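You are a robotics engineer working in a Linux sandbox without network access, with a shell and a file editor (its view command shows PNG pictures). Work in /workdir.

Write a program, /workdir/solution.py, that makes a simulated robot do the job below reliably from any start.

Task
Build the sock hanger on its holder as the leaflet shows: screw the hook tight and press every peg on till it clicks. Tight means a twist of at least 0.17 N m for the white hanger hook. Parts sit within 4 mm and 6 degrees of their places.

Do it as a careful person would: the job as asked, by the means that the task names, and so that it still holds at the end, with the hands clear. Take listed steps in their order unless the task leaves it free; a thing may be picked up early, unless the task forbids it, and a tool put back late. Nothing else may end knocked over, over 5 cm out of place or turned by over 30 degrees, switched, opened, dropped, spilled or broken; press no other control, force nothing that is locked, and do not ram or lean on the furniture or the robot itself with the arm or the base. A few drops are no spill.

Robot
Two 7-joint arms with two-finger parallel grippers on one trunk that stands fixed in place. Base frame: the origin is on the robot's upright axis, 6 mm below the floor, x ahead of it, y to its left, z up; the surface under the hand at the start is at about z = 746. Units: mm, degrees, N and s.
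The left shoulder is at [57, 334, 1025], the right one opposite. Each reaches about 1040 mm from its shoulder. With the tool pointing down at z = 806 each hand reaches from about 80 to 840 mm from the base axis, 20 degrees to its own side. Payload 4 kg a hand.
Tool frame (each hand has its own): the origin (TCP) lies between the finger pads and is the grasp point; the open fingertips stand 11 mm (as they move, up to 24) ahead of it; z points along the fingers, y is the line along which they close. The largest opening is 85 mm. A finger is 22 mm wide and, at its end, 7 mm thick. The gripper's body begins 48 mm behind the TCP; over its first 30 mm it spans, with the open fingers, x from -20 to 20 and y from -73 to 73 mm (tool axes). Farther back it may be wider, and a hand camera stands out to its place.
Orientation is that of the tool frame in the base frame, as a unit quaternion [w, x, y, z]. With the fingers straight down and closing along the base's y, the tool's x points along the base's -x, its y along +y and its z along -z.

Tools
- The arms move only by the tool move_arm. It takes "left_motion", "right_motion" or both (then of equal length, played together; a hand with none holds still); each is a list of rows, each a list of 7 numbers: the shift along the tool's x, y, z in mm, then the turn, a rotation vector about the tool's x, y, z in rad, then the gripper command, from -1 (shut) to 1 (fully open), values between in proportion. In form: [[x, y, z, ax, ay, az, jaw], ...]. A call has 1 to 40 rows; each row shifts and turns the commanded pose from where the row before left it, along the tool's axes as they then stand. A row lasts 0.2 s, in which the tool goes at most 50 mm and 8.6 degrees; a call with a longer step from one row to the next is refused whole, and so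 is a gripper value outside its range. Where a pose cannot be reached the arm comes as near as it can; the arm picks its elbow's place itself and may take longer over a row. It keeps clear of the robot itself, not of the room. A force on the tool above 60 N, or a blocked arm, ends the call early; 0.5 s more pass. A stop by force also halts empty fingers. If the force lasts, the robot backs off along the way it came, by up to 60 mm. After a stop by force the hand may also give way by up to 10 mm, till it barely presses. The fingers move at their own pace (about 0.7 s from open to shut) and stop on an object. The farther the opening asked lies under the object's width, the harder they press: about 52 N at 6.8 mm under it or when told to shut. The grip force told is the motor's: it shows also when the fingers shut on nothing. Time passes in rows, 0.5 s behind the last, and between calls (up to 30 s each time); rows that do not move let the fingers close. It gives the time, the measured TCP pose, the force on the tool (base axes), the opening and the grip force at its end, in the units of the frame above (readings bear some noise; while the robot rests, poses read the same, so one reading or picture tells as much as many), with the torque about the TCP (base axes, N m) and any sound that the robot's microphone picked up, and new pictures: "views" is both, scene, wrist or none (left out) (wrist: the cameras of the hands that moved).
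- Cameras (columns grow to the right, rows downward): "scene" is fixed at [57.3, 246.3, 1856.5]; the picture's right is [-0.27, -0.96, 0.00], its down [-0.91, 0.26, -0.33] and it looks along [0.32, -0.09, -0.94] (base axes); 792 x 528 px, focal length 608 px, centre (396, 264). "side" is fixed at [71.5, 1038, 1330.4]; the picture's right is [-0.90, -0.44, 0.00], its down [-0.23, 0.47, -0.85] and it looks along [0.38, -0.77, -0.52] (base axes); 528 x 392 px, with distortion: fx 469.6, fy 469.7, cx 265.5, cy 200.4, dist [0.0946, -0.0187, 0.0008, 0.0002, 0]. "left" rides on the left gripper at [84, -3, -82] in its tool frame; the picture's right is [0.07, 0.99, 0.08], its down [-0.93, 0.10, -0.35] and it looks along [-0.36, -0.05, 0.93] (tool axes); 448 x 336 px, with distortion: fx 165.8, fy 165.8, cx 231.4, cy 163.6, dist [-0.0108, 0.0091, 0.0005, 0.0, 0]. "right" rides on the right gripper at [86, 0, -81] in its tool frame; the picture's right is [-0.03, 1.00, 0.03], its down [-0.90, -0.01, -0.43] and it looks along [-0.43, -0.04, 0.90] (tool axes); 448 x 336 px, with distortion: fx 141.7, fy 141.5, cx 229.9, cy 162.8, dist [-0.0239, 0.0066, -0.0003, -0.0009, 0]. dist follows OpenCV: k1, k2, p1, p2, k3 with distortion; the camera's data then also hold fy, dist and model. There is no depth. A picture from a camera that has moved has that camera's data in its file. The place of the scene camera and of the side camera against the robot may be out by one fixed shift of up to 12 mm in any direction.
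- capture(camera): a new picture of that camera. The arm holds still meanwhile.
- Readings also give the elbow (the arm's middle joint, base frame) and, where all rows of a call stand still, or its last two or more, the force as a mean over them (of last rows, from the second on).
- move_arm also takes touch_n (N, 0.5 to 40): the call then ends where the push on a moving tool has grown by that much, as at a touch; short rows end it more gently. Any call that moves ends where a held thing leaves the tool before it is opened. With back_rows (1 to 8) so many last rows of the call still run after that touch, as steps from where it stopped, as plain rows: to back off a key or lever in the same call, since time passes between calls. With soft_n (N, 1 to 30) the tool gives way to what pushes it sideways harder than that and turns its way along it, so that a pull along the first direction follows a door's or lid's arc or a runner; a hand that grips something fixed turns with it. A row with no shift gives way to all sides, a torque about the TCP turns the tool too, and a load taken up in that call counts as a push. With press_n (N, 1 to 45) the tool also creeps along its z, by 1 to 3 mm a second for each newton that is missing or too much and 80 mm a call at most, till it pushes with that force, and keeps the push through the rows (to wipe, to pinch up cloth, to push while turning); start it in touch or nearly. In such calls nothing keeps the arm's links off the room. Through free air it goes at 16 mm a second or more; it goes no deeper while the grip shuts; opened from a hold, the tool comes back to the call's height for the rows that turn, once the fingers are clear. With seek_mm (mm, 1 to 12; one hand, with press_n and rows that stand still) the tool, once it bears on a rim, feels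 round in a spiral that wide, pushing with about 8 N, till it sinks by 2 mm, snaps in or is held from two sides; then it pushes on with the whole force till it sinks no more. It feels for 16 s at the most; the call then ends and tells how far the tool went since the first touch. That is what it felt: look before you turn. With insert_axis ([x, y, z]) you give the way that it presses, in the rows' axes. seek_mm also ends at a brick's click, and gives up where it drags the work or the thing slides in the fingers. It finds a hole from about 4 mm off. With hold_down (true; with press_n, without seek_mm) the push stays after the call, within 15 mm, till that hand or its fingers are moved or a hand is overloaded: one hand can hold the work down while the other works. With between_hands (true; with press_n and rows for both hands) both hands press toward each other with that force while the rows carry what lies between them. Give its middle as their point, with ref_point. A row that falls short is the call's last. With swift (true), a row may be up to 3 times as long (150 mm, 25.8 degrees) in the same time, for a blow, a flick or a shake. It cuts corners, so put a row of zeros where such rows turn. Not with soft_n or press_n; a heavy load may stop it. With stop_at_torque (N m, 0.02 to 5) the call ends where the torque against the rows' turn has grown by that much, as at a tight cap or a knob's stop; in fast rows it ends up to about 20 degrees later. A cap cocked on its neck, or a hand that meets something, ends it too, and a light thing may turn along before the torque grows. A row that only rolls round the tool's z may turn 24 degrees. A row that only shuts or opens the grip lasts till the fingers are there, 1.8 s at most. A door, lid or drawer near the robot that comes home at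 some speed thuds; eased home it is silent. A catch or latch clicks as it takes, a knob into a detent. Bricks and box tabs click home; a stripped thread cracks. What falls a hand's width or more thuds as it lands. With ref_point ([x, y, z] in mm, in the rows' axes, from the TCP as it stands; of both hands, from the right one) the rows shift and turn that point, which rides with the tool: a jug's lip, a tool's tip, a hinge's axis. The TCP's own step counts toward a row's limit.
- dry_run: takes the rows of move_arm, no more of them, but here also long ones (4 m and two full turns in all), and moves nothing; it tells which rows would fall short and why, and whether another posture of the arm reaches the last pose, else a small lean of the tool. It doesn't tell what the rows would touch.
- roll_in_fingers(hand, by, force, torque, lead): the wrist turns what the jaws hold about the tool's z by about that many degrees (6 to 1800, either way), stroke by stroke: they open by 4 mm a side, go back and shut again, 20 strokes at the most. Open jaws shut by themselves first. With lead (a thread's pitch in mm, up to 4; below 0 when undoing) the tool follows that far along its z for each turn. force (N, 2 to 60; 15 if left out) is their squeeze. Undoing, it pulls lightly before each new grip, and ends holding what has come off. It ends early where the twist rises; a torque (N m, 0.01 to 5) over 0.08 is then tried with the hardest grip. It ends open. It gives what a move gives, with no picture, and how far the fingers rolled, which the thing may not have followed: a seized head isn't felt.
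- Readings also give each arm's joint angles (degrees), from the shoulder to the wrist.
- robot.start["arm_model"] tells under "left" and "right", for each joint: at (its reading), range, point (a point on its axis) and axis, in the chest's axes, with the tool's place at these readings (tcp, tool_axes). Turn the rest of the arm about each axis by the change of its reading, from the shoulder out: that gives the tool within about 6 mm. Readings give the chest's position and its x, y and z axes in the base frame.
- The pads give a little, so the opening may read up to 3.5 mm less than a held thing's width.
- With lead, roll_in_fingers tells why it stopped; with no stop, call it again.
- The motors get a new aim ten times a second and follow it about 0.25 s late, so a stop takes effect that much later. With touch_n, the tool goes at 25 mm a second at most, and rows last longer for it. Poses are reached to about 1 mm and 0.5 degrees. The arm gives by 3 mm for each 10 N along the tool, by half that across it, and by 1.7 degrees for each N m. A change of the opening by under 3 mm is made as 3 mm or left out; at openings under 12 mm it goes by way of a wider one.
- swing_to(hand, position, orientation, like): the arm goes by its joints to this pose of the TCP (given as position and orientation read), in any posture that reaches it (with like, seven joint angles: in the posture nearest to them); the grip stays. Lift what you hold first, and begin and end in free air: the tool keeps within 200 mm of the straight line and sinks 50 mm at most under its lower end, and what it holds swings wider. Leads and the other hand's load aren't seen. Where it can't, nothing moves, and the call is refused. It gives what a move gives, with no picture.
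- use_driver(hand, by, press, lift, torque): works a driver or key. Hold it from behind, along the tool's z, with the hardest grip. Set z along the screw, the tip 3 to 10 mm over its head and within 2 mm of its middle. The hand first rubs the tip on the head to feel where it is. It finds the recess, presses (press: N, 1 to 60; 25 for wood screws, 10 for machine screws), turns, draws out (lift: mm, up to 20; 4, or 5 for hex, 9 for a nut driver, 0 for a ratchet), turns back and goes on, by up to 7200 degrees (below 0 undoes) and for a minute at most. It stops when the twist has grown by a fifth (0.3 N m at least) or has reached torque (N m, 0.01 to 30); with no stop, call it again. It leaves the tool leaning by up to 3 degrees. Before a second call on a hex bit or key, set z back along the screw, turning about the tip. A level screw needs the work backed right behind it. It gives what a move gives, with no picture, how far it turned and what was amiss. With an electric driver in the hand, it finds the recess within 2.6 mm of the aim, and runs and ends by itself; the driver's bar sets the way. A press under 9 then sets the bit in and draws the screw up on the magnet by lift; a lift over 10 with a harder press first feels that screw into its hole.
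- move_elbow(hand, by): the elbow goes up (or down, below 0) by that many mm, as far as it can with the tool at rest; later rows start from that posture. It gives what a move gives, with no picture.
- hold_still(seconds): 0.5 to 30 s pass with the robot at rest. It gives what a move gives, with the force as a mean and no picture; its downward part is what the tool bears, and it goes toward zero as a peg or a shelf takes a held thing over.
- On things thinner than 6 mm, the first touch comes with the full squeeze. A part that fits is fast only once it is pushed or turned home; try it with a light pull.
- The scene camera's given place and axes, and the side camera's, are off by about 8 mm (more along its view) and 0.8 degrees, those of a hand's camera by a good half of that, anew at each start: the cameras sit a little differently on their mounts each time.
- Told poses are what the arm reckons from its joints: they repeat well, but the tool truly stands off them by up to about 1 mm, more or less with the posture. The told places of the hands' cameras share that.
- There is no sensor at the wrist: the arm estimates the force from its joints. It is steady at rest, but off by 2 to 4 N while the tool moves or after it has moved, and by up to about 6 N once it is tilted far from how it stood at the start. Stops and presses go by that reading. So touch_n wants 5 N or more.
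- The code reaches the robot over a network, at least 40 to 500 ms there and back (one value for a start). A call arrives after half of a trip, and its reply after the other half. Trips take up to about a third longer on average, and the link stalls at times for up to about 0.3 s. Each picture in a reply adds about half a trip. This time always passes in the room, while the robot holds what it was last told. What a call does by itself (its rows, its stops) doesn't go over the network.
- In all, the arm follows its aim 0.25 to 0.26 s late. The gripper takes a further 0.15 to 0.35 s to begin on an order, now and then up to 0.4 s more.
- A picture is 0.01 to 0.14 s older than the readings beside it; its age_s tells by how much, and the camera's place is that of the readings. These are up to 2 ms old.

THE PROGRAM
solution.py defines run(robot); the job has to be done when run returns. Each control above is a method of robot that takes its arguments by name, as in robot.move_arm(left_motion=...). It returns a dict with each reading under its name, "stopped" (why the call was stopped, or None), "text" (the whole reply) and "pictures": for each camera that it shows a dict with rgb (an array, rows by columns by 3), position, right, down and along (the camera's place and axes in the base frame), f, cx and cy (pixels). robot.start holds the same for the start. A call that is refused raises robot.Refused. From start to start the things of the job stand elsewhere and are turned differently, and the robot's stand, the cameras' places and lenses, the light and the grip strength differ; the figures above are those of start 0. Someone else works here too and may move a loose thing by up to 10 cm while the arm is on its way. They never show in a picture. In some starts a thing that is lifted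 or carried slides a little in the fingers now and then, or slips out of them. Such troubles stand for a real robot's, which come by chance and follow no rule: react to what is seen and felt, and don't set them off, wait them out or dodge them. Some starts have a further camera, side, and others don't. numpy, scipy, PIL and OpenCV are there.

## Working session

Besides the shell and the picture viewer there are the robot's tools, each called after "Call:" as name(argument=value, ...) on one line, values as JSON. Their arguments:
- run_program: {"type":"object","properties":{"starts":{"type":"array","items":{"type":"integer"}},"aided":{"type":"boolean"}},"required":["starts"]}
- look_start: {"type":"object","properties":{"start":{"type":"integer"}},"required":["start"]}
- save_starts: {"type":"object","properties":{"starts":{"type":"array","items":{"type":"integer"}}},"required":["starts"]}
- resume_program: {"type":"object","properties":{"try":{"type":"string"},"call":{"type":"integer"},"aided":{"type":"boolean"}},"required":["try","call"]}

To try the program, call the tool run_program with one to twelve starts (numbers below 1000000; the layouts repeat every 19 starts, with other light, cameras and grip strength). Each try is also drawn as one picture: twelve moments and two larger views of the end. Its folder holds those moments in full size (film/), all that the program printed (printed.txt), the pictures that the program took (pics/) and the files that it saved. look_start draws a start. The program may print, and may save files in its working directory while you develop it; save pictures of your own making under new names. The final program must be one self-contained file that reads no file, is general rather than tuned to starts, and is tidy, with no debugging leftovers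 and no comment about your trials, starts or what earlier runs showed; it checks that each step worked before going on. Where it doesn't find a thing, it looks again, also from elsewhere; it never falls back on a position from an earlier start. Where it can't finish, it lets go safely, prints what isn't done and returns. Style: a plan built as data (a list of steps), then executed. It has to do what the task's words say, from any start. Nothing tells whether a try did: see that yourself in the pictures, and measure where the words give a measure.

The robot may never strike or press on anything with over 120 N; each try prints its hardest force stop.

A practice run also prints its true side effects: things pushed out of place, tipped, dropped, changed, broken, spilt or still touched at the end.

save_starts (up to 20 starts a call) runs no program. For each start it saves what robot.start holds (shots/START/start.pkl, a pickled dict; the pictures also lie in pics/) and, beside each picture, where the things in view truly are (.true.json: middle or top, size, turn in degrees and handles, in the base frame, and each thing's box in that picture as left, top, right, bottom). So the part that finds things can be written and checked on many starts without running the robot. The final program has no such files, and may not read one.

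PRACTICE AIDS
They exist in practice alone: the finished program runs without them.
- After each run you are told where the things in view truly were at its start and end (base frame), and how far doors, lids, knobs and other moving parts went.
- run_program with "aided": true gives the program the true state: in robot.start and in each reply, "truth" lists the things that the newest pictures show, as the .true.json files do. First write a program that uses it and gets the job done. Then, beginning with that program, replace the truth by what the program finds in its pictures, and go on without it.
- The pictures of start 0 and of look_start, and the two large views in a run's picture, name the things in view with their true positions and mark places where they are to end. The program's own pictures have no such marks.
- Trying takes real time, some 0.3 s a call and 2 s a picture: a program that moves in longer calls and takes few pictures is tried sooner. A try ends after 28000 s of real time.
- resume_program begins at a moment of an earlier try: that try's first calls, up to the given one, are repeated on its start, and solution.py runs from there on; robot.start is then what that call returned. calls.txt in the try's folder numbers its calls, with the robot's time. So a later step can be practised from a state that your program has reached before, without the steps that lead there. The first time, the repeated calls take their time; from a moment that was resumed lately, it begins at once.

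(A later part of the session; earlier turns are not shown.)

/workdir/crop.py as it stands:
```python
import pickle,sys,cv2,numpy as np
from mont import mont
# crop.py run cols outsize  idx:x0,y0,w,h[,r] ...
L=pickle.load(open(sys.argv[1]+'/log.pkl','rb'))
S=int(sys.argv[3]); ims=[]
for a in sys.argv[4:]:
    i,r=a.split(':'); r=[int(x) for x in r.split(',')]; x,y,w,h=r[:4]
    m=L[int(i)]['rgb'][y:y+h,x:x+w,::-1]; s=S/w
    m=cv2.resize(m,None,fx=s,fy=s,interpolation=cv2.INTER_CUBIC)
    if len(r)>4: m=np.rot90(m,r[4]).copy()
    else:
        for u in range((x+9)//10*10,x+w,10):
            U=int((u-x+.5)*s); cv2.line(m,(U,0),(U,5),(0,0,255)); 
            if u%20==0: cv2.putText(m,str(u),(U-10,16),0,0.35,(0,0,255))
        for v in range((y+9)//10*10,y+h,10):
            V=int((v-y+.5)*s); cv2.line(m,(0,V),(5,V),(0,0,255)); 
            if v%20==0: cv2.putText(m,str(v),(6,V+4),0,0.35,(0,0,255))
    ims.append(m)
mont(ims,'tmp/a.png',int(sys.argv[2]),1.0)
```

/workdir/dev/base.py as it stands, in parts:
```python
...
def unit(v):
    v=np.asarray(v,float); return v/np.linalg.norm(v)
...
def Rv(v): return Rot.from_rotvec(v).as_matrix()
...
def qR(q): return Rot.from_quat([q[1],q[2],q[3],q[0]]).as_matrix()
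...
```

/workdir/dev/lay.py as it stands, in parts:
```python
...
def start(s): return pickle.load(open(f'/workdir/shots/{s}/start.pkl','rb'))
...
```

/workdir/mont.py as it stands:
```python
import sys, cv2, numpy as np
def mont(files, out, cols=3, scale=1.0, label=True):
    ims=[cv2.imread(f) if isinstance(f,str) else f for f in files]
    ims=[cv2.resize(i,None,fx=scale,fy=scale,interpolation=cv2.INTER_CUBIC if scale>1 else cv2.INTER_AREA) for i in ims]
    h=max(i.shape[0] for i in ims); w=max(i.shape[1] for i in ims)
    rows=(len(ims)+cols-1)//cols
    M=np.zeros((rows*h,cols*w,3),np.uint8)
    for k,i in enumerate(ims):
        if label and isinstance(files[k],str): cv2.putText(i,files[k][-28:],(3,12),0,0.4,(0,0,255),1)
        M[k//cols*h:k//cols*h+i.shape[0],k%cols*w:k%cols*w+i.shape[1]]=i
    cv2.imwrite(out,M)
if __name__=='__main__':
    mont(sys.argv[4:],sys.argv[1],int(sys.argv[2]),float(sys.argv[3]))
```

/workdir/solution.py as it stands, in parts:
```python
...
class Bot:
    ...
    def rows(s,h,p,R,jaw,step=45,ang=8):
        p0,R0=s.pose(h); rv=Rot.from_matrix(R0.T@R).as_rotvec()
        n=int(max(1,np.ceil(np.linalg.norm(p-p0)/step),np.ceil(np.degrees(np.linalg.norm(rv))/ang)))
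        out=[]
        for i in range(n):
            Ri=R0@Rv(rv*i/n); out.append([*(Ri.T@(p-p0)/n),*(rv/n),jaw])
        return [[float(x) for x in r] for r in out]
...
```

View /workdir/tmp/a.png

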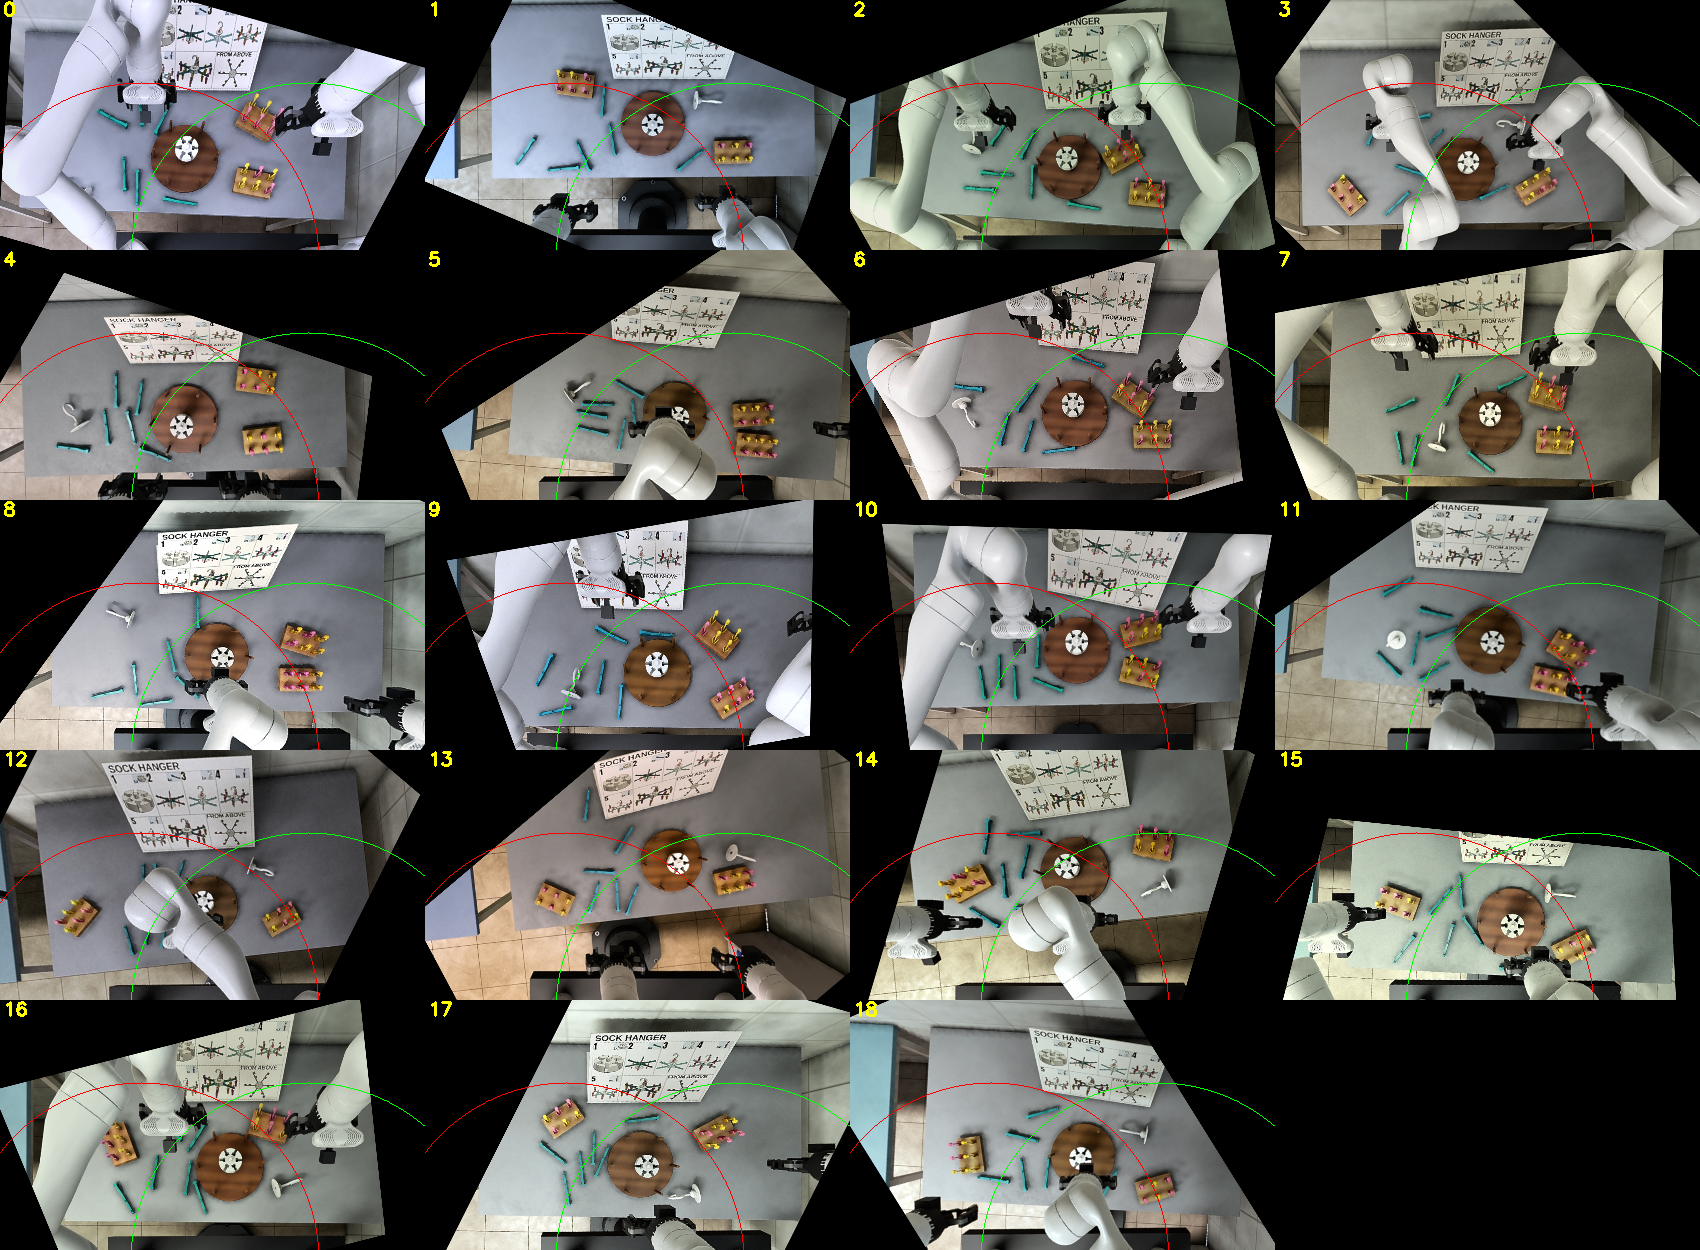

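```bash
cd /workdir; cat > tmp/k.py <<'E'
import sys; sys.path.insert(0,'dev')
from base import *; from lay import *
np.set_printoptions(suppress=True,precision=3,linewidth=150)
for s in (0,7):
  d=start(s)
  for h in('left','right'):
    m=d['arm_model'][h]
    def fk(q):
        R=np.eye(3);t=np.zeros(3);A=[];P=[]
        for i in range(7):
            a=np.array(m['axis'][i]);p=np.array(m['point'][i]); A.append(R@a);P.append(R@p+t)
            Ri=Rv(unit(a)*np.radians(q[i]-m['at'][i])); t=t+R@(p-Ri@p); R=R@Ri
        return R@m['tcp']+t+d['chest position'],R@np.array(m['tool_axes']).T,np.array(A),np.array(P)
    p,R,A,P=fk(np.zeros(7))
    if s==0: print(h,p,R.ravel()); print(np.c_[A,P])
    if h=='left':
        print(fk([15.5, 64.2, -49.1, 42.4, 70.5, 63.2, 126.2])[0],[814.5, 8.7, 938.2]); print(fk([-84.2, 51.9, -70.1, 111.4, 56.9, 61.6, 168.4])[0],[356.0, 594.2, 835.0])
    else: print(fk([66.8, 40.5, 47.2, 118.5, 56.8, -6.8, 85.0])[0],[577.0, -113.1, 866.3])
for s in range(19):
    d=start(s); o=[]
    for h in('left','right'):
        p=np.array(d[h+'_position']);R=qR(d[h+'_orientation']);c=d['pictures'][h]
        o+=[np.round(R.T@(c['position']-p)),np.round(R.T@c['along'],2),c['rgb'].shape[:2],np.round(d[h+'_joint angles']).astype(int)]
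    print(s,*o)
E
python3 tmp/k.py
```

```text
left [  59.914  328.557 2069.494] [-1. -0.  0.  0. -1. -0.  0. -0.  1.]
[[   0.       0.      -1.      60.     330.    -128.4  ]
 [  -0.       1.       0.      60.006  335.391    0.   ]
 [   0.      -0.       1.      59.94   341.736  210.388]
 [  -0.       1.       0.      59.947  335.504  420.764]
 [   0.      -0.       1.      59.942  329.038  629.218]
 [  -0.       1.       0.      59.974  328.857  735.093]
 [   0.      -0.       1.      59.931  328.655  902.594]]
[813.812   7.578 937.564] [814.5, 8.7, 938.2]
[356.21  594.385 835.283] [356.0, 594.2, 835.0]
right [  59.953 -328.702 2069.531] [-1.  0. -0. -0. -1. -0. -0. -0.  1.]
[[   0.       0.       1.      60.    -330.    -128.4  ]
 [  -0.       1.       0.      60.023 -335.391    0.   ]
 [   0.      -0.      -1.      60.008 -341.807  210.346]
 [  -0.       1.       0.      59.986 -335.353  420.746]
 [   0.      -0.      -1.      59.987 -329.014  629.193]
 [  -0.       1.      -0.      59.988 -328.806  735.13 ]
 [   0.       0.      -1.      59.995 -328.625  902.531]]
[ 577.288 -112.937  866.421] [577.0, -113.1, 866.3]
[813.723   7.79  937.379] [814.5, 8.7, 938.2]
[356.141 594.615 835.069] [356.0, 594.2, 835.0]
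[ 577.157 -112.828  866.236] [577.0, -113.1, 866.3]
0 [ 83.  -2. -82.] [-0.36 -0.05  0.93] (336, 448) [-40  32 -83  79  32  96 143] [ 87.  -1. -80.] [-0.43 -0.04  0.9 ] (336, 448) [ 40  11   2  70  -1  99 142]
1 [ 81.  -5. -78.] [-0.5   0.01  0.87] (336, 448) [ 10   9 -12  77   2  94 158] [ 86.  -2. -80.] [-0.5  -0.    0.87] (336, 448) [-29  21 -69  88  20  84 139]
2 [ 78.   2. -81.] [-0.5  -0.06  0.87] (336, 448) [  1   8 -20  80   3  92 159] [ 81.   1. -81.] [-0.47  0.06  0.88] (336, 448) [ -5  18 -43  76  12  90 144]
3 [ 77.  -4. -81.] [-0.45  0.05  0.89] (336, 448) [  12    8   30   88   -4   85 -162] [ 79.  -1. -80.] [-0.4   0.01  0.92] (336, 448) [ 46  20   1  75   0  85 134]
4 [ 82.   6. -78.] [-0.37 -0.03  0.93] (336, 448) [-12   7 -32  80   4  94 160] [ 76.  -7. -76.] [-0.47 -0.02  0.88] (336, 448) [ 43  16   0  77   0  87 137]
5 [ 75.  -5. -74.] [-0.42  0.01  0.91] (336, 448) [ 39  30   0  42   0 108 142] [ 78.  -7. -82.] [-0.47  0.    0.88] (336, 448) [  29   18   65   79  -16   94 -147]
6 [ 77.  -0. -78.] [-0.49 -0.01  0.87] (336, 448) [ 23  36 -15  42   9 102 146] [ 84.   5. -79.] [-0.49 -0.05  0.87] (336, 448) [120 -27  72  86  26 102 135]
7 [ 76.  -1. -79.] [-0.44 -0.    0.9 ] (336, 448) [-25  29 -62  79  25  86 145] [ 78.  -3. -76.] [-0.39  0.03  0.92] (336, 448) [  5  17 -30  78   8  87 146]
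8 [ 84.   3. -81.] [-0.5  -0.01  0.87] (336, 448) [  0  17 -36  79  10  87 145] [ 85.   2. -81.] [-0.48 -0.01  0.88] (336, 448) [123 -24  82  92  23  92 138]
9 [ 78.   6. -77.] [-0.44  0.05  0.89] (336, 448) [ 32  26  -6  53   3 101 142] [ 83.  -7. -80.] [-0.48  0.04  0.88] (336, 448) [  22   13   57   90  -11   83 -145]
10 [ 85.   1. -83.] [-0.44  0.07  0.9 ] (336, 448) [  7  18 -30  70   9  94 145] [ 83.   0. -79.] [-0.49  0.04  0.87] (336, 448) [-31  21 -56  82  17  86 156]
11 [ 84.  -1. -82.] [-0.48  0.06  0.87] (336, 448) [  4  10 -20  88   4  82 156] [ 78.   5. -79.] [-0.36  0.02  0.93] (336, 448) [  6  17 -29  72   8  92 146]
12 [ 78.   5. -78.] [-0.36 -0.03  0.93] (336, 448) [ -17   23   29   70  -11   89 -136] [ 85.  -2. -82.] [-0.41 -0.07  0.91] (336, 448) [ 50  24   2  72  -1  84 132]
13 [ 80.   1. -82.] [-0.37 -0.03  0.93] (336, 448) [  3  17 -32  76   9  90 146] [ 78.  -4. -75.] [-0.47  0.03  0.88] (336, 448) [-10  14 -41  88   9  82 149]
14 [ 77.  -2. -79.] [-0.46  0.05  0.88] (336, 448) [-23  19 -62  82  17  89 141] [ 79.   2. -77.] [-0.51  0.05  0.86] (336, 448) [ -7  17 -44  76  12  91 144]
15 [ 85.   0. -81.] [-0.44 -0.02  0.9 ] (336, 448) [  31   21   60   78  -18   90 -154] [ 79.   0. -78.] [-0.5  -0.07  0.87] (336, 448) [ 40  14  -2  68   0  98 139]
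16 [ 76.  -2. -77.] [-0.48  0.05  0.88] (336, 448) [  9  19 -28  71   9  92 144] [ 81.  -3. -73.] [-0.36  0.01  0.93] (336, 448) [-22  15 -57  78  13  94 147]
17 [ 76.   1. -81.] [-0.43  0.01  0.9 ] (336, 448) [ 33   5   0  76   0  99 147] [ 76.  -1. -76.] [-0.47  0.05  0.88] (336, 448) [-33  26 -65  81  24  88 149]
18 [ 75.   2. -77.] [-0.41  0.04  0.91] (336, 448) [  0   5 -16  79   1  96 164] [ 81.   2. -76.] [-0.45 -0.05  0.89] (336, 448) [ 19  22 -20  72   7  87 142]
```

```bash
cd /workdir; mkdir -p src; cat > src/10_geom.py <<'E'
import itertools

import cv2
import numpy as np
from scipy import ndimage
from scipy.optimize import least_squares, linear_sum_assignment
from scipy.spatial import cKDTree
from scipy.spatial.transform import Rotation

HANDS = ("left", "right")
X, Y, Z = np.eye(3)


class Trouble(Exception):
    """A step did not work out; the message says what was seen or felt."""


# ---------------------------------------------------------------- frames (4 x 4, mm, degrees)

def unit(v):
    return np.asarray(v, float) / np.maximum(np.linalg.norm(v, axis=-1, keepdims=True), 1e-12)


def frame(at=(0, 0, 0), axes=np.eye(3)):
    pose = np.eye(4)
    pose[:3, :3], pose[:3, 3] = axes, at
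    return pose


def shift(x=0.0, y=0.0, z=0.0):
    return frame((x, y, z))


def turn(vector):
    return frame(axes=cv2.Rodrigues(np.radians(np.asarray(vector, float)))[0])


def nudge(six):
    return shift(*six[:3]) @ turn(six[3:])


def inverse(pose):
    return frame(-pose[:3, :3].T @ pose[:3, 3], pose[:3, :3].T)


def apply(pose, points):
    return np.asarray(points, float) @ pose[:3, :3].T + pose[:3, 3]


def turn_of(pose):
    return Rotation.from_matrix(pose[:3, :3]).as_rotvec(degrees=True)


def heading(v):
    return np.degrees(np.arctan2(v[1], v[0]))


def wrap(angle, period=360.0):
    return (angle + period / 2) % period - period / 2


def angle_between(a, b):
    return np.degrees(np.arccos(np.clip(unit(a) @ unit(b), -1, 1)))


def apart(a, b):
    """Distance and angle between two poses."""
    return np.linalg.norm(a[:3, 3] - b[:3, 3]), np.linalg.norm(turn_of(inverse(a) @ b))


def between(a, b, share):
    pose = a @ turn(share * turn_of(inverse(a) @ b))
    pose[:3, 3] = a[:3, 3] + share * (b[:3, 3] - a[:3, 3])
    return pose


def upright(at, yaw):
    return shift(*at) @ turn(yaw * Z)


FINGERS_DOWN = turn(180 * X)


E
cat > src/20_kin.py <<'E'
# ---------------------------------------------------------------- the arm's joints

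def spin(axis, degrees):
    """Rotation matrices about one axis for many angles."""
    k = np.cross(np.eye(3), axis)
    a = np.radians(degrees)[:, None, None]
    return np.eye(3) + np.sin(a) * k + (1 - np.cos(a)) * (k @ k)


class Kinematics:
    """One arm as shoulder, elbow and wrist; the elbow's swivel is the free choice."""

    SWIVELS = np.arange(-60.0, 61.0, 10.0)

    def __init__(self, model, chest):
        self.axes = unit(np.array(model["axis"]) @ chest[:3, :3].T)
        self.points = apply(chest, model["point"])
        self.tool = chest @ frame(model["tcp"], np.array(model["tool_axes"]).T)
        self.low, self.high = np.array(model["range"]).T
        tools, points, axes = self.forward(-np.array([model["at"]]))
        self.tool, self.points, self.axes = tools[0], points[0], axes[0]
        self.signs = np.sign(self.axes.sum(1))
        self.shoulder = np.r_[self.points[0, :2], self.points[1, 2]]
        self.upper, self.fore = np.diff(self.points[[1, 3, 5], 2])
        self.hand = self.tool[2, 3] - self.points[5, 2]

    def forward(self, joints):
        """Tool poses, joint places and joint axes for rows of joint angles."""
        rot, at = np.tile(np.eye(3), (len(joints), 1, 1)), np.zeros((len(joints), 3))
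        points, axes = [], []
        for axis, point, angles in zip(self.axes, self.points, np.transpose(joints)):
            points.append(rot @ point + at)
            axes.append(rot @ axis)
            rot = rot @ spin(axis, angles)
            at = points[-1] - rot @ point
        poses = np.tile(np.eye(4), (len(joints), 1, 1))
        poses[:, :3, :3], poses[:, :3, 3] = rot, at
        return poses @ self.tool, np.stack(points, 1), np.stack(axes, 1)

    def _solve(self, wrists, axes):
        span = np.linalg.norm(wrists, axis=1)
        cos_bend = (span ** 2 - self.upper ** 2 - self.fore ** 2) / (2 * self.upper * self.fore)
        bend = np.arccos(np.clip(cos_bend, -1, 1))
        lean = np.arctan2(self.fore * np.sin(bend), self.upper + self.fore * np.cos(bend))[:, None]
        line = unit(wrists)
        side = unit(np.cross(Z, line))
        swivel = np.radians(self.SWIVELS)[:, None]
        upper = np.cos(lean) * line + np.sin(lean) * (np.cos(swivel) * np.cross(line, side) + np.sin(swivel) * side)
        back = np.where((upper[:, :2] * line[:, :2]).sum(1) < 0, -1.0, 1.0)
        q = np.zeros((len(wrists), 7))
        q[:, 0] = heading((back[:, None] * upper).T)
        q[:, 1] = back * np.degrees(np.arccos(np.clip(upper[:, 2], -1, 1)))
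        rot = spin(Z, q[:, 0]) @ spin(Y, q[:, 1])
        q[:, 2] = heading(np.einsum("nji,nj->in", rot, wrists))
        q[:, 3] = np.degrees(bend)
        rot = rot @ spin(Z, q[:, 2]) @ spin(Y, q[:, 3])
        rest = rot.transpose(0, 2, 1) @ axes @ self.tool[:3, :3].T
        over = np.where(rest[:, 0, 2] < -0.5 * np.abs(rest[:, 1, 2]), -1.0, 1.0)
        q[:, 4] = heading((over[:, None] * rest[:, :, 2]).T)
        q[:, 5] = over * np.degrees(np.arccos(np.clip(rest[:, 2, 2], -1, 1)))
        rest = (spin(Z, q[:, 4]) @ spin(Y, q[:, 5])).transpose(0, 2, 1) @ rest
        q[:, 6] = heading(rest[:, :, 0].T)
        return q * self.signs

    def postures(self, pose):
        """Joint angles for each swivel, and how awkward each is (inf: out of reach)."""
        wrist = pose[:3, 3] - self.hand * pose[:3, 2] - self.shoulder
        q = self._solve(np.tile(wrist, (len(self.SWIVELS), 1)), pose[:3, :3])
        q = self._solve(wrist + pose[:3, 3] - self.forward(q)[0][:, :3, 3], pose[:3, :3])
        room = np.minimum(q - self.low, self.high - q).min(1)
        cost = ((self.SWIVELS / 40) ** 2 + np.maximum(0, 14 - room) / 8 + np.maximum(0, 35 - q[:, 3]) / 8
                + np.maximum(0, 20 - np.abs(q[:, 5])) / 15)
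        return q, np.where((room > 3) & (q[:, 3] > 16), cost, np.inf)

    def best(self, poses):
        """The posture at the first pose from which all the poses are reached best, and its cost."""
        first, total = self.postures(poses[0])
        before = first
        for pose in poses[1:]:
            if not np.isfinite(total).any():
                break
            q, cost = self.postures(pose)
            total = np.maximum(total, np.where(np.abs(q - before)[:, 4:].max(1) < 110, cost, np.inf))
            before = q
        return first[np.argmin(total)], total.min()


E
cat > dev/ex.py <<'E'
import pickle, time
def pose_of(r,h):
    q=r[h+'_orientation']; return frame(r[h+'_position'],Rotation.from_quat([*q[1:],q[0]]).as_matrix())
class Ex:
    def __init__(s,robot):
        s.r=robot; s.last=robot.start; s.log=[]
        chest=frame(s.last['chest position'],np.array(s.last['chest axes']).T)
        s.kin={h:Kinematics(s.last['arm_model'][h],chest) for h in HANDS}
        s.mount={}
        for h in HANDS:
            c=s.last['pictures'][h]; s.mount[h]=inverse(s.pose(h))@frame(c['position'],np.c_[c['right'],c['down'],c['along']])
    def pose(s,h): return pose_of(s.last,h)
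    def say(s,h,tag,T=None):
        L=s.last; e='' if T is None else f'err {np.round(s.pose(h)[:3,3]-T[:3,3],1)} {apart(s.pose(h),T)[1]:.1f}'
        print(tag,h,L['clock'],L[h+'_position'],e,'F',L[h+'_ft_force'],'T',L[h+'_ft_torque'],'gap',L[h+'_finger_gap'],L[h+'_finger_force'],'j',np.round(L[h+'_joint angles']).astype(int),L['stopped'],L.get('sound',''),flush=True)
    def swing(s,h,T):
        q,c=s.kin[h].best([T]); o=Rotation.from_matrix(T[:3,:3]).as_quat()
        if not np.isfinite(c): print('unreachable'); return False
        try: s.last=s.r.swing_to(hand=h,position=T[:3,3].tolist(),orientation=[float(o[3]),*map(float,o[:3])],like=q.tolist())
        except s.r.Refused as e: print('refused',e); return False
        s.say(h,f'swing dq {np.abs(q-s.last[h+"_joint angles"]).max():.1f}',T); return True
    def go(s,h,T,jaw=1,step=45,ang=8,rest=0,**kw):
        A=s.pose(h); d,a=apart(A,T); n=int(max(1,np.ceil(d/step),np.ceil(a/ang)))
        P=[between(A,T,i/n) for i in range(n+1)]; rows=[]
        for p,q in zip(P,P[1:]):
            D=inverse(p)@q; rows.append([*map(float,D[:3,3]),*map(float,turn_of(D)*np.pi/180),float(jaw)])
        rows+=[[0,0,0,0,0,0,float(jaw)]]*rest
        for i in range(0,len(rows),40):
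            s.last=s.r.move_arm(**{h+'_motion':rows[i:i+40]},**kw)
            if s.last['stopped']: break
        s.say(h,'go',T); return s.last
    def snap(s,h,tag=''):
        r=s.r.capture(camera=h); c=dict(r['pictures'][h])
        c.update(tag=tag,hand=h,truth=r.get('truth'),read={k:v for k,v in s.last.items() if k not in('pictures','text')}); s.log.append(c); return c
    def save(s): pickle.dump(s.log,open('log.pkl','wb'))
    def lookpose(s,h,target,dist,yaw,tilt=0):
        T=turn(yaw*Z)@FINGERS_DOWN@turn(-tilt*Y)
        T[:3,3]=np.array(target)-apply(T@s.mount[h],[0,0,dist]); return T
    def look(s,h,target,dist,yaw,tilt=0,tag='',safe=990,jaw=1):
        T=s.lookpose(h,target,dist,yaw,tilt); A=s.pose(h)
        if not np.isfinite(s.kin[h].best([T])[1]): print('unreachable',tag,yaw,tilt); return
        if A[2,3]<safe-10: s.go(h,shift(z=safe-A[2,3])@A,jaw)
        if not s.swing(h,shift(z=max(0,safe-T[2,3]))@T): return
        if T[2,3]<safe: s.go(h,T,jaw,rest=2)
        s.snap(h,tag)
E
cat > dev/e2.py <<'E'
def run(robot):
    b=Ex(robot); t0=time.time()
    hub=[462,160,840.]
    b.swing('right',upright([230,-420,1120],0)@FINGERS_DOWN); print(b.last['text'])
    for yaw,tilt,d in[(0,0,170),(90,0,170),(180,0,170),(-90,0,170),(45,25,190),(135,35,180),(-150,20,250)]:
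        b.look('left',hub,d,yaw,tilt,'hub',safe=960)
    print(time.time()-t0)
    for yaw,tilt,d,tg in[(90,30,130,[392,396,757]),(60,0,125,[392,396,757]),(180,20,135,[392,396,757]),(0,20,135,[392,396,757])]:
        b.look('left',tg,d,yaw,tilt,'arm',safe=940)
    for yaw,tilt,d in[(-32,0,150),(148,0,150),(58,20,160),(-122,40,170),(-32,35,170)]:
        b.look('left',[327,585,778],d,yaw,tilt,'hook',safe=920)
    b.go('left',shift(z=150)@b.pose('left'))
    b.swing('left',upright([230,420,1120],0)@FINGERS_DOWN)
    for yaw,tilt,d in[(0,0,170),(90,0,170),(180,0,170),(-90,0,170),(-135,35,180),(-45,20,250)]:
        b.look('right',hub,d,yaw,tilt,'hub',safe=960)
    for yaw,tilt,d in[(-11,0,125),(169,0,125),(-101,0,125),(-101,45,125),(-11,45,125),(169,40,125)]:
        b.look('right',[353,-165,830],d,yaw,tilt,'peg',safe=960)
    print(time.time()-t0)
    b.save()
E
cat src/10_geom.py src/20_kin.py dev/ex.py dev/e2.py > solution.py
cat > tmp/k.py <<'E'
import sys; sys.path[:0]=['dev','.']
from solution import *; from lay import *
np.set_printoptions(suppress=True,precision=1,linewidth=150)
class R: start=start(0)
b=Ex(R)
for h in HANDS:
  for T in (upright([230,-420 if h=='right' else 420,1120],0)@FINGERS_DOWN, b.lookpose(h,[462,160,840],170,135,35)):
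    t=time.time(); q,c=b.kin[h].best([T]); print(q,c,apart(b.kin[h].forward(q[None])[0][0],T),time.time()-t)
for a in [('left',[392,396,757],130,90,30),('left',[392,396,757],125,60,0),('left',[392,396,757],135,180,20),('left',[327,585,778],170,-122,40),('left',[327,585,778],150,-32,0),('right',[353,-165,830],125,-101,45),('right',[353,-165,830],125,-101,0),('left',[462,160,840],180,135,35)]: print(b.lookpose(*a)[:3,3])
E
python3 tmp/k.py
```

```text
[-28.4 -16.9   0.  106.5   0.   90.4  28.4] 0.0 (np.float64(0.009953160775694338), np.float64(0.05911886967505693)) 0.0017075538635253906
[  3.8  13.5  -0.  134.2 -79.1  22.6 -66.2] 0.402887654771785 (np.float64(0.005468525954649582), np.float64(0.05605476570389778)) 0.0013027191162109375
[-28.2 -16.8  -0.  106.5   0.   90.4  28.2] 0.0 (np.float64(0.008851470743244584), np.float64(0.04982083009221046)) 0.001262664794921875
[67.9 65.1 -0.  32.2 32.2 96.7 66.9] 0.3447594489339796 (np.float64(0.0016944639505802196), np.float64(0.0491725361022037)) 0.0011954307556152344
[400.3 383.9 808.9]
[379.8 358.9 791.2]
[409.7 404.5 809.8]
[301.4 563.3 850.6]
[297.3 592.7 835.5]
[ 347.3 -163.5  876.5]
[ 353.6 -131.3  862.7]
[445.6 191.5 920.7]
```

Call:
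run_program(starts=[0], aided=true)

```text
start 0: the program ran to its end; ended at 264 s after 101 calls; force stops 0; side effects: none; picture: runs/003_start0/film.png
truly, at the start (base frame, mm): teal hanger arm middle [283.0, 176.0, 757.0], turned -99.0 degrees; teal hanger arm middle [337.0, 344.0, 757.0], turned 180.0 degrees; teal hanger arm middle [392.0, 396.0, 757.0], turned 3.0 degrees; teal hanger arm middle [648.0, 334.0, 757.0], turned 7.0 degrees; teal hanger arm middle [611.0, 246.0, 757.0], turned -25.0 degrees; teal hanger arm middle [609.0, 445.0, 757.0], turned 62.0 degrees; white hanger hook middle [327.0, 585.0, 778.0], turned 58.0 degrees; yellow sock peg middle [653.0, -97.0, 794.0], turned -119.0 degrees; yellow sock peg middle [399.0, -66.0, 794.0], turned -101.0 degrees; yellow sock peg middle [337.0, -108.0, 794.0], turned -101.0 degrees; yellow sock peg middle [379.0, -170.0, 794.0], turned -101.0 degrees; yellow sock peg middle [628.0, -144.0, 794.0], turned -119.0 degrees; yellow sock peg middle [347.0, -56.0, 794.0], turned -101.0 degrees; pink sock peg middle [607.0, -72.0, 794.0], turned -119.0 degrees; pink sock peg middle [389.0, -118.0, 794.0], turned -101.0 degrees; pink sock peg middle [581.0, -119.0, 794.0], turned -119.0 degrees
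truly, at the end (base frame, mm): teal hanger arm middle [283.0, 176.0, 757.0], turned -99.0 degrees; teal hanger arm middle [337.0, 344.0, 757.0], turned 180.0 degrees; teal hanger arm middle [392.0, 396.0, 757.0], turned 3.0 degrees; teal hanger arm middle [648.0, 334.0, 757.0], turned 7.0 degrees; teal hanger arm middle [611.0, 246.0, 757.0], turned -25.0 degrees; teal hanger arm middle [609.0, 445.0, 757.0], turned 62.0 degrees; white hanger hook middle [327.0, 585.0, 778.0], turned 58.0 degrees; yellow sock peg middle [653.0, -97.0, 794.0], turned -119.0 degrees; yellow sock peg middle [399.0, -66.0, 794.0], turned -101.0 degrees; yellow sock peg middle [337.0, -108.0, 794.0], turned -101.0 degrees; yellow sock peg middle [379.0, -170.0, 794.0], turned -101.0 degrees; yellow sock peg middle [628.0, -144.0, 794.0], turned -119.0 degrees; yellow sock peg middle [347.0, -56.0, 794.0], turned -101.0 degrees; pink sock peg middle [607.0, -72.0, 794.0], turned -119.0 degrees; pink sock peg middle [389.0, -118.0, 794.0], turned -101.0 degrees; pink sock peg middle [581.0, -119.0, 794.0], turned -119.0 degrees
04, -0.16] gap 85.3 0.0 j [ 39  26 -22 103  43  23 133] None 
swing dq 0.8 right 214.3 [503.5, 103.4, 970.2] err [ 0.1 -0.4  0.6] 0.2 F [1.8, 0.9, -1.1] T [-0.25, 0.28, 0.16] gap 85.3 0.1 j [ 35  49   1  48 -20  87 -77] None 
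swing dq 1.2 right 218.2 [319.3, -164.6, 960.1] err [-0.  -0.2  0.1] 0.4 F [-0.1, 0.3, 1.0] T [-0.04, 0.07, 0.03] gap 85.3 0.1 j [ 31   6  -1 117   0  56 -43] None 
go right 219.7 [318.9, -165.2, 862.9] err [-0.4 -0.8  0.2] 0.5 F [-0.3, 2.4, 0.0] T [-0.34, -0.04, 0.13] gap 85.3 0.2 j [ 32  17  -1 127   1  36 -45] None 
go right 221.0 [318.8, -165.0, 959.6] err [-0.1  0.2 -0.4] 0.1 F [1.7, 2.1, -1.1] T [-0.36, 0.22, 0.11] gap 85.3 0.1 j [ 32   6  -1 117   1  56 -44] None 
swing dq 1.8 right 231.1 [386.3, -165.6, 960.0] err [-0.4 -0.   0. ] 0.2 F [0.0, 2.5, 0.6] T [-0.45, 0.01, 0.09] gap 85.3 0.1 j [ 25  14  -2 108   1  58 142] None 
go right 232.6 [386.9, -165.7, 862.7] err [ 0.2 -0.1  0. ] 0.3 F [1.4, -0.2, 1.0] T [0.0, 0.25, 0.09] gap 85.3 0.1 j [ 26  23   0 117   0  40 143] None 
go right 233.9 [386.4, -165.1, 960.3] err [-0.5  0.6  0.3] 0.2 F [0.7, 0.3, 0.8] T [-0.22, 0.04, 0.1] gap 85.3 0.0 j [ 25  13  -2 108   0  58 142] None 
swing dq 2.4 right 248.6 [353.5, -131.4, 960.3] err [-0.1 -0.1  0.3] 0.3 F [2.4, 1.8, 0.0] T [-0.43, 0.33, 0.13] gap 85.3 0.0 j [  36   12    2  110   -1   58 -134] None 
go right 250.1 [353.8, -131.7, 862.4] err [ 0.2 -0.4 -0.3] 0.2 F [1.2, 0.9, -0.5] T [-0.23, 0.23, 0.09] gap 85.3 0.1 j [  34   22    0  119    0   39 -135] None 
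go right 251.5 [353.8, -131.8, 960.3] err [ 0.  -0.1  0.3] 0.1 F [0.5, 1.0, -2.2] T [-0.29, -0.04, 0.06] gap 85.3 0.1 j [  34   12    1  110    0   58 -135] None 
swing dq 1.6 right 256.6 [347.5, -163.1, 959.7] err [ 0.2  0.4 -0.3] 0.2 F [1.2, 1.8, -0.4] T [-0.28, 0.06, -0.02] gap 85.3 0.2 j [-43  14 -37 135 -56  46 -49] None 
go right 258.0 [346.6, -164.0, 876.7] err [-0.7 -0.5  0.2] 0.1 F [1.6, 0.3, 1.2] T [-0.1, 0.0, 0.05] gap 85.3 0.0 j [-43  34 -42 141 -70  24 -27] None 
go right 259.1 [347.3, -164.0, 960.2] err [0.7 0.  0.2] 0.4 F [2.2, 0.9, -0.6] T [-0.01, 0.19, 0.1] gap 85.3 0.1 j [-44  13 -38 135 -55  46 -50] None 
swing dq 0.2 right 262.5 [351.7, -170.4, 959.8] err [ 0.2  0.3 -0.2] 0.2 F [-0.1, 1.3, -1.3] T [-0.26, 0.26, 0.16] gap 85.3 0.1 j [ 13  38   0  86 -17  98 -20] None 
go right 263.8 [351.3, -170.9, 876.9] err [-0.2 -0.2  0.4] 0.4 F [0.8, 1.2, -1.2] T [-0.08, 0.08, 0.28] gap 85.3 0.0 j [ 13  46   0  90 -17  87 -17] None 
unreachable peg 169 40
213.21644139289856
```

```bash
cd /workdir; grep -E "unreach|refus" runs/003_start0/printed.txt; python3 - <<'E'
import pickle
L=pickle.load(open('runs/003_start0/log.pkl','rb'))
print([(i,c['tag']) for i,c in enumerate(L)])
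E
python3 crop.py runs/003_start0 3 560 7:130,90,200,150 8:130,90,200,150 9:130,80,200,170 11:150,90,160,150 12:150,90,160,150 15:150,90,160,150
```

```text
unreachable hook -122 40
unreachable peg 169 40
[(0, 'hub'), (1, 'hub'), (2, 'hub'), (3, 'hub'), (4, 'hub'), (5, 'hub'), (6, 'hub'), (7, 'arm'), (8, 'arm'), (9, 'arm'), (10, 'arm'), (11, 'hook'), (12, 'hook'), (13, 'hook'), (14, 'hook'), (15, 'hub'), (16, 'hub'), (17, 'hub'), (18, 'hub'), (19, 'hub'), (20, 'hub'), (21, 'peg'), (22, 'peg'), (23, 'peg'), (24, 'peg'), (25, 'peg')]
```

View /workdir/tmp/a.png

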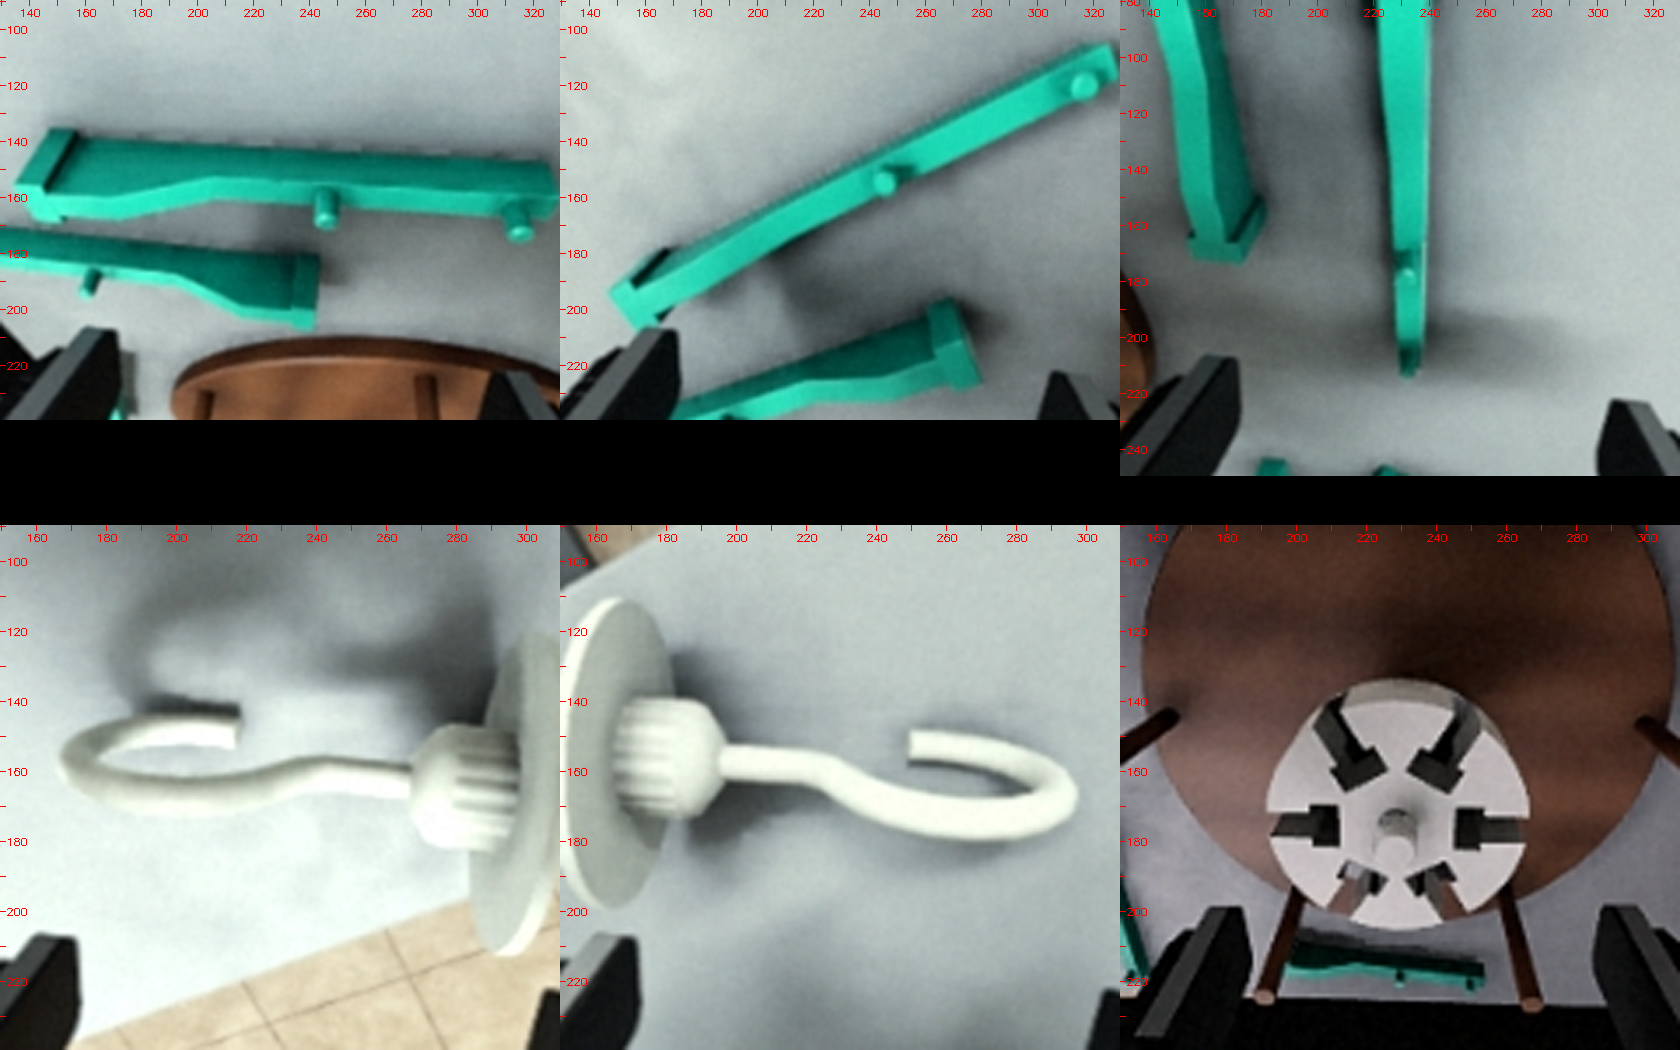

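```bash
cd /workdir; python3 crop.py runs/003_start0 3 560 23:170,120,130,110 24:160,70,150,130 25:170,70,150,130 13:140,90,180,150 14:150,90,170,150 5:150,90,160,140
```

```text
(no output)
```

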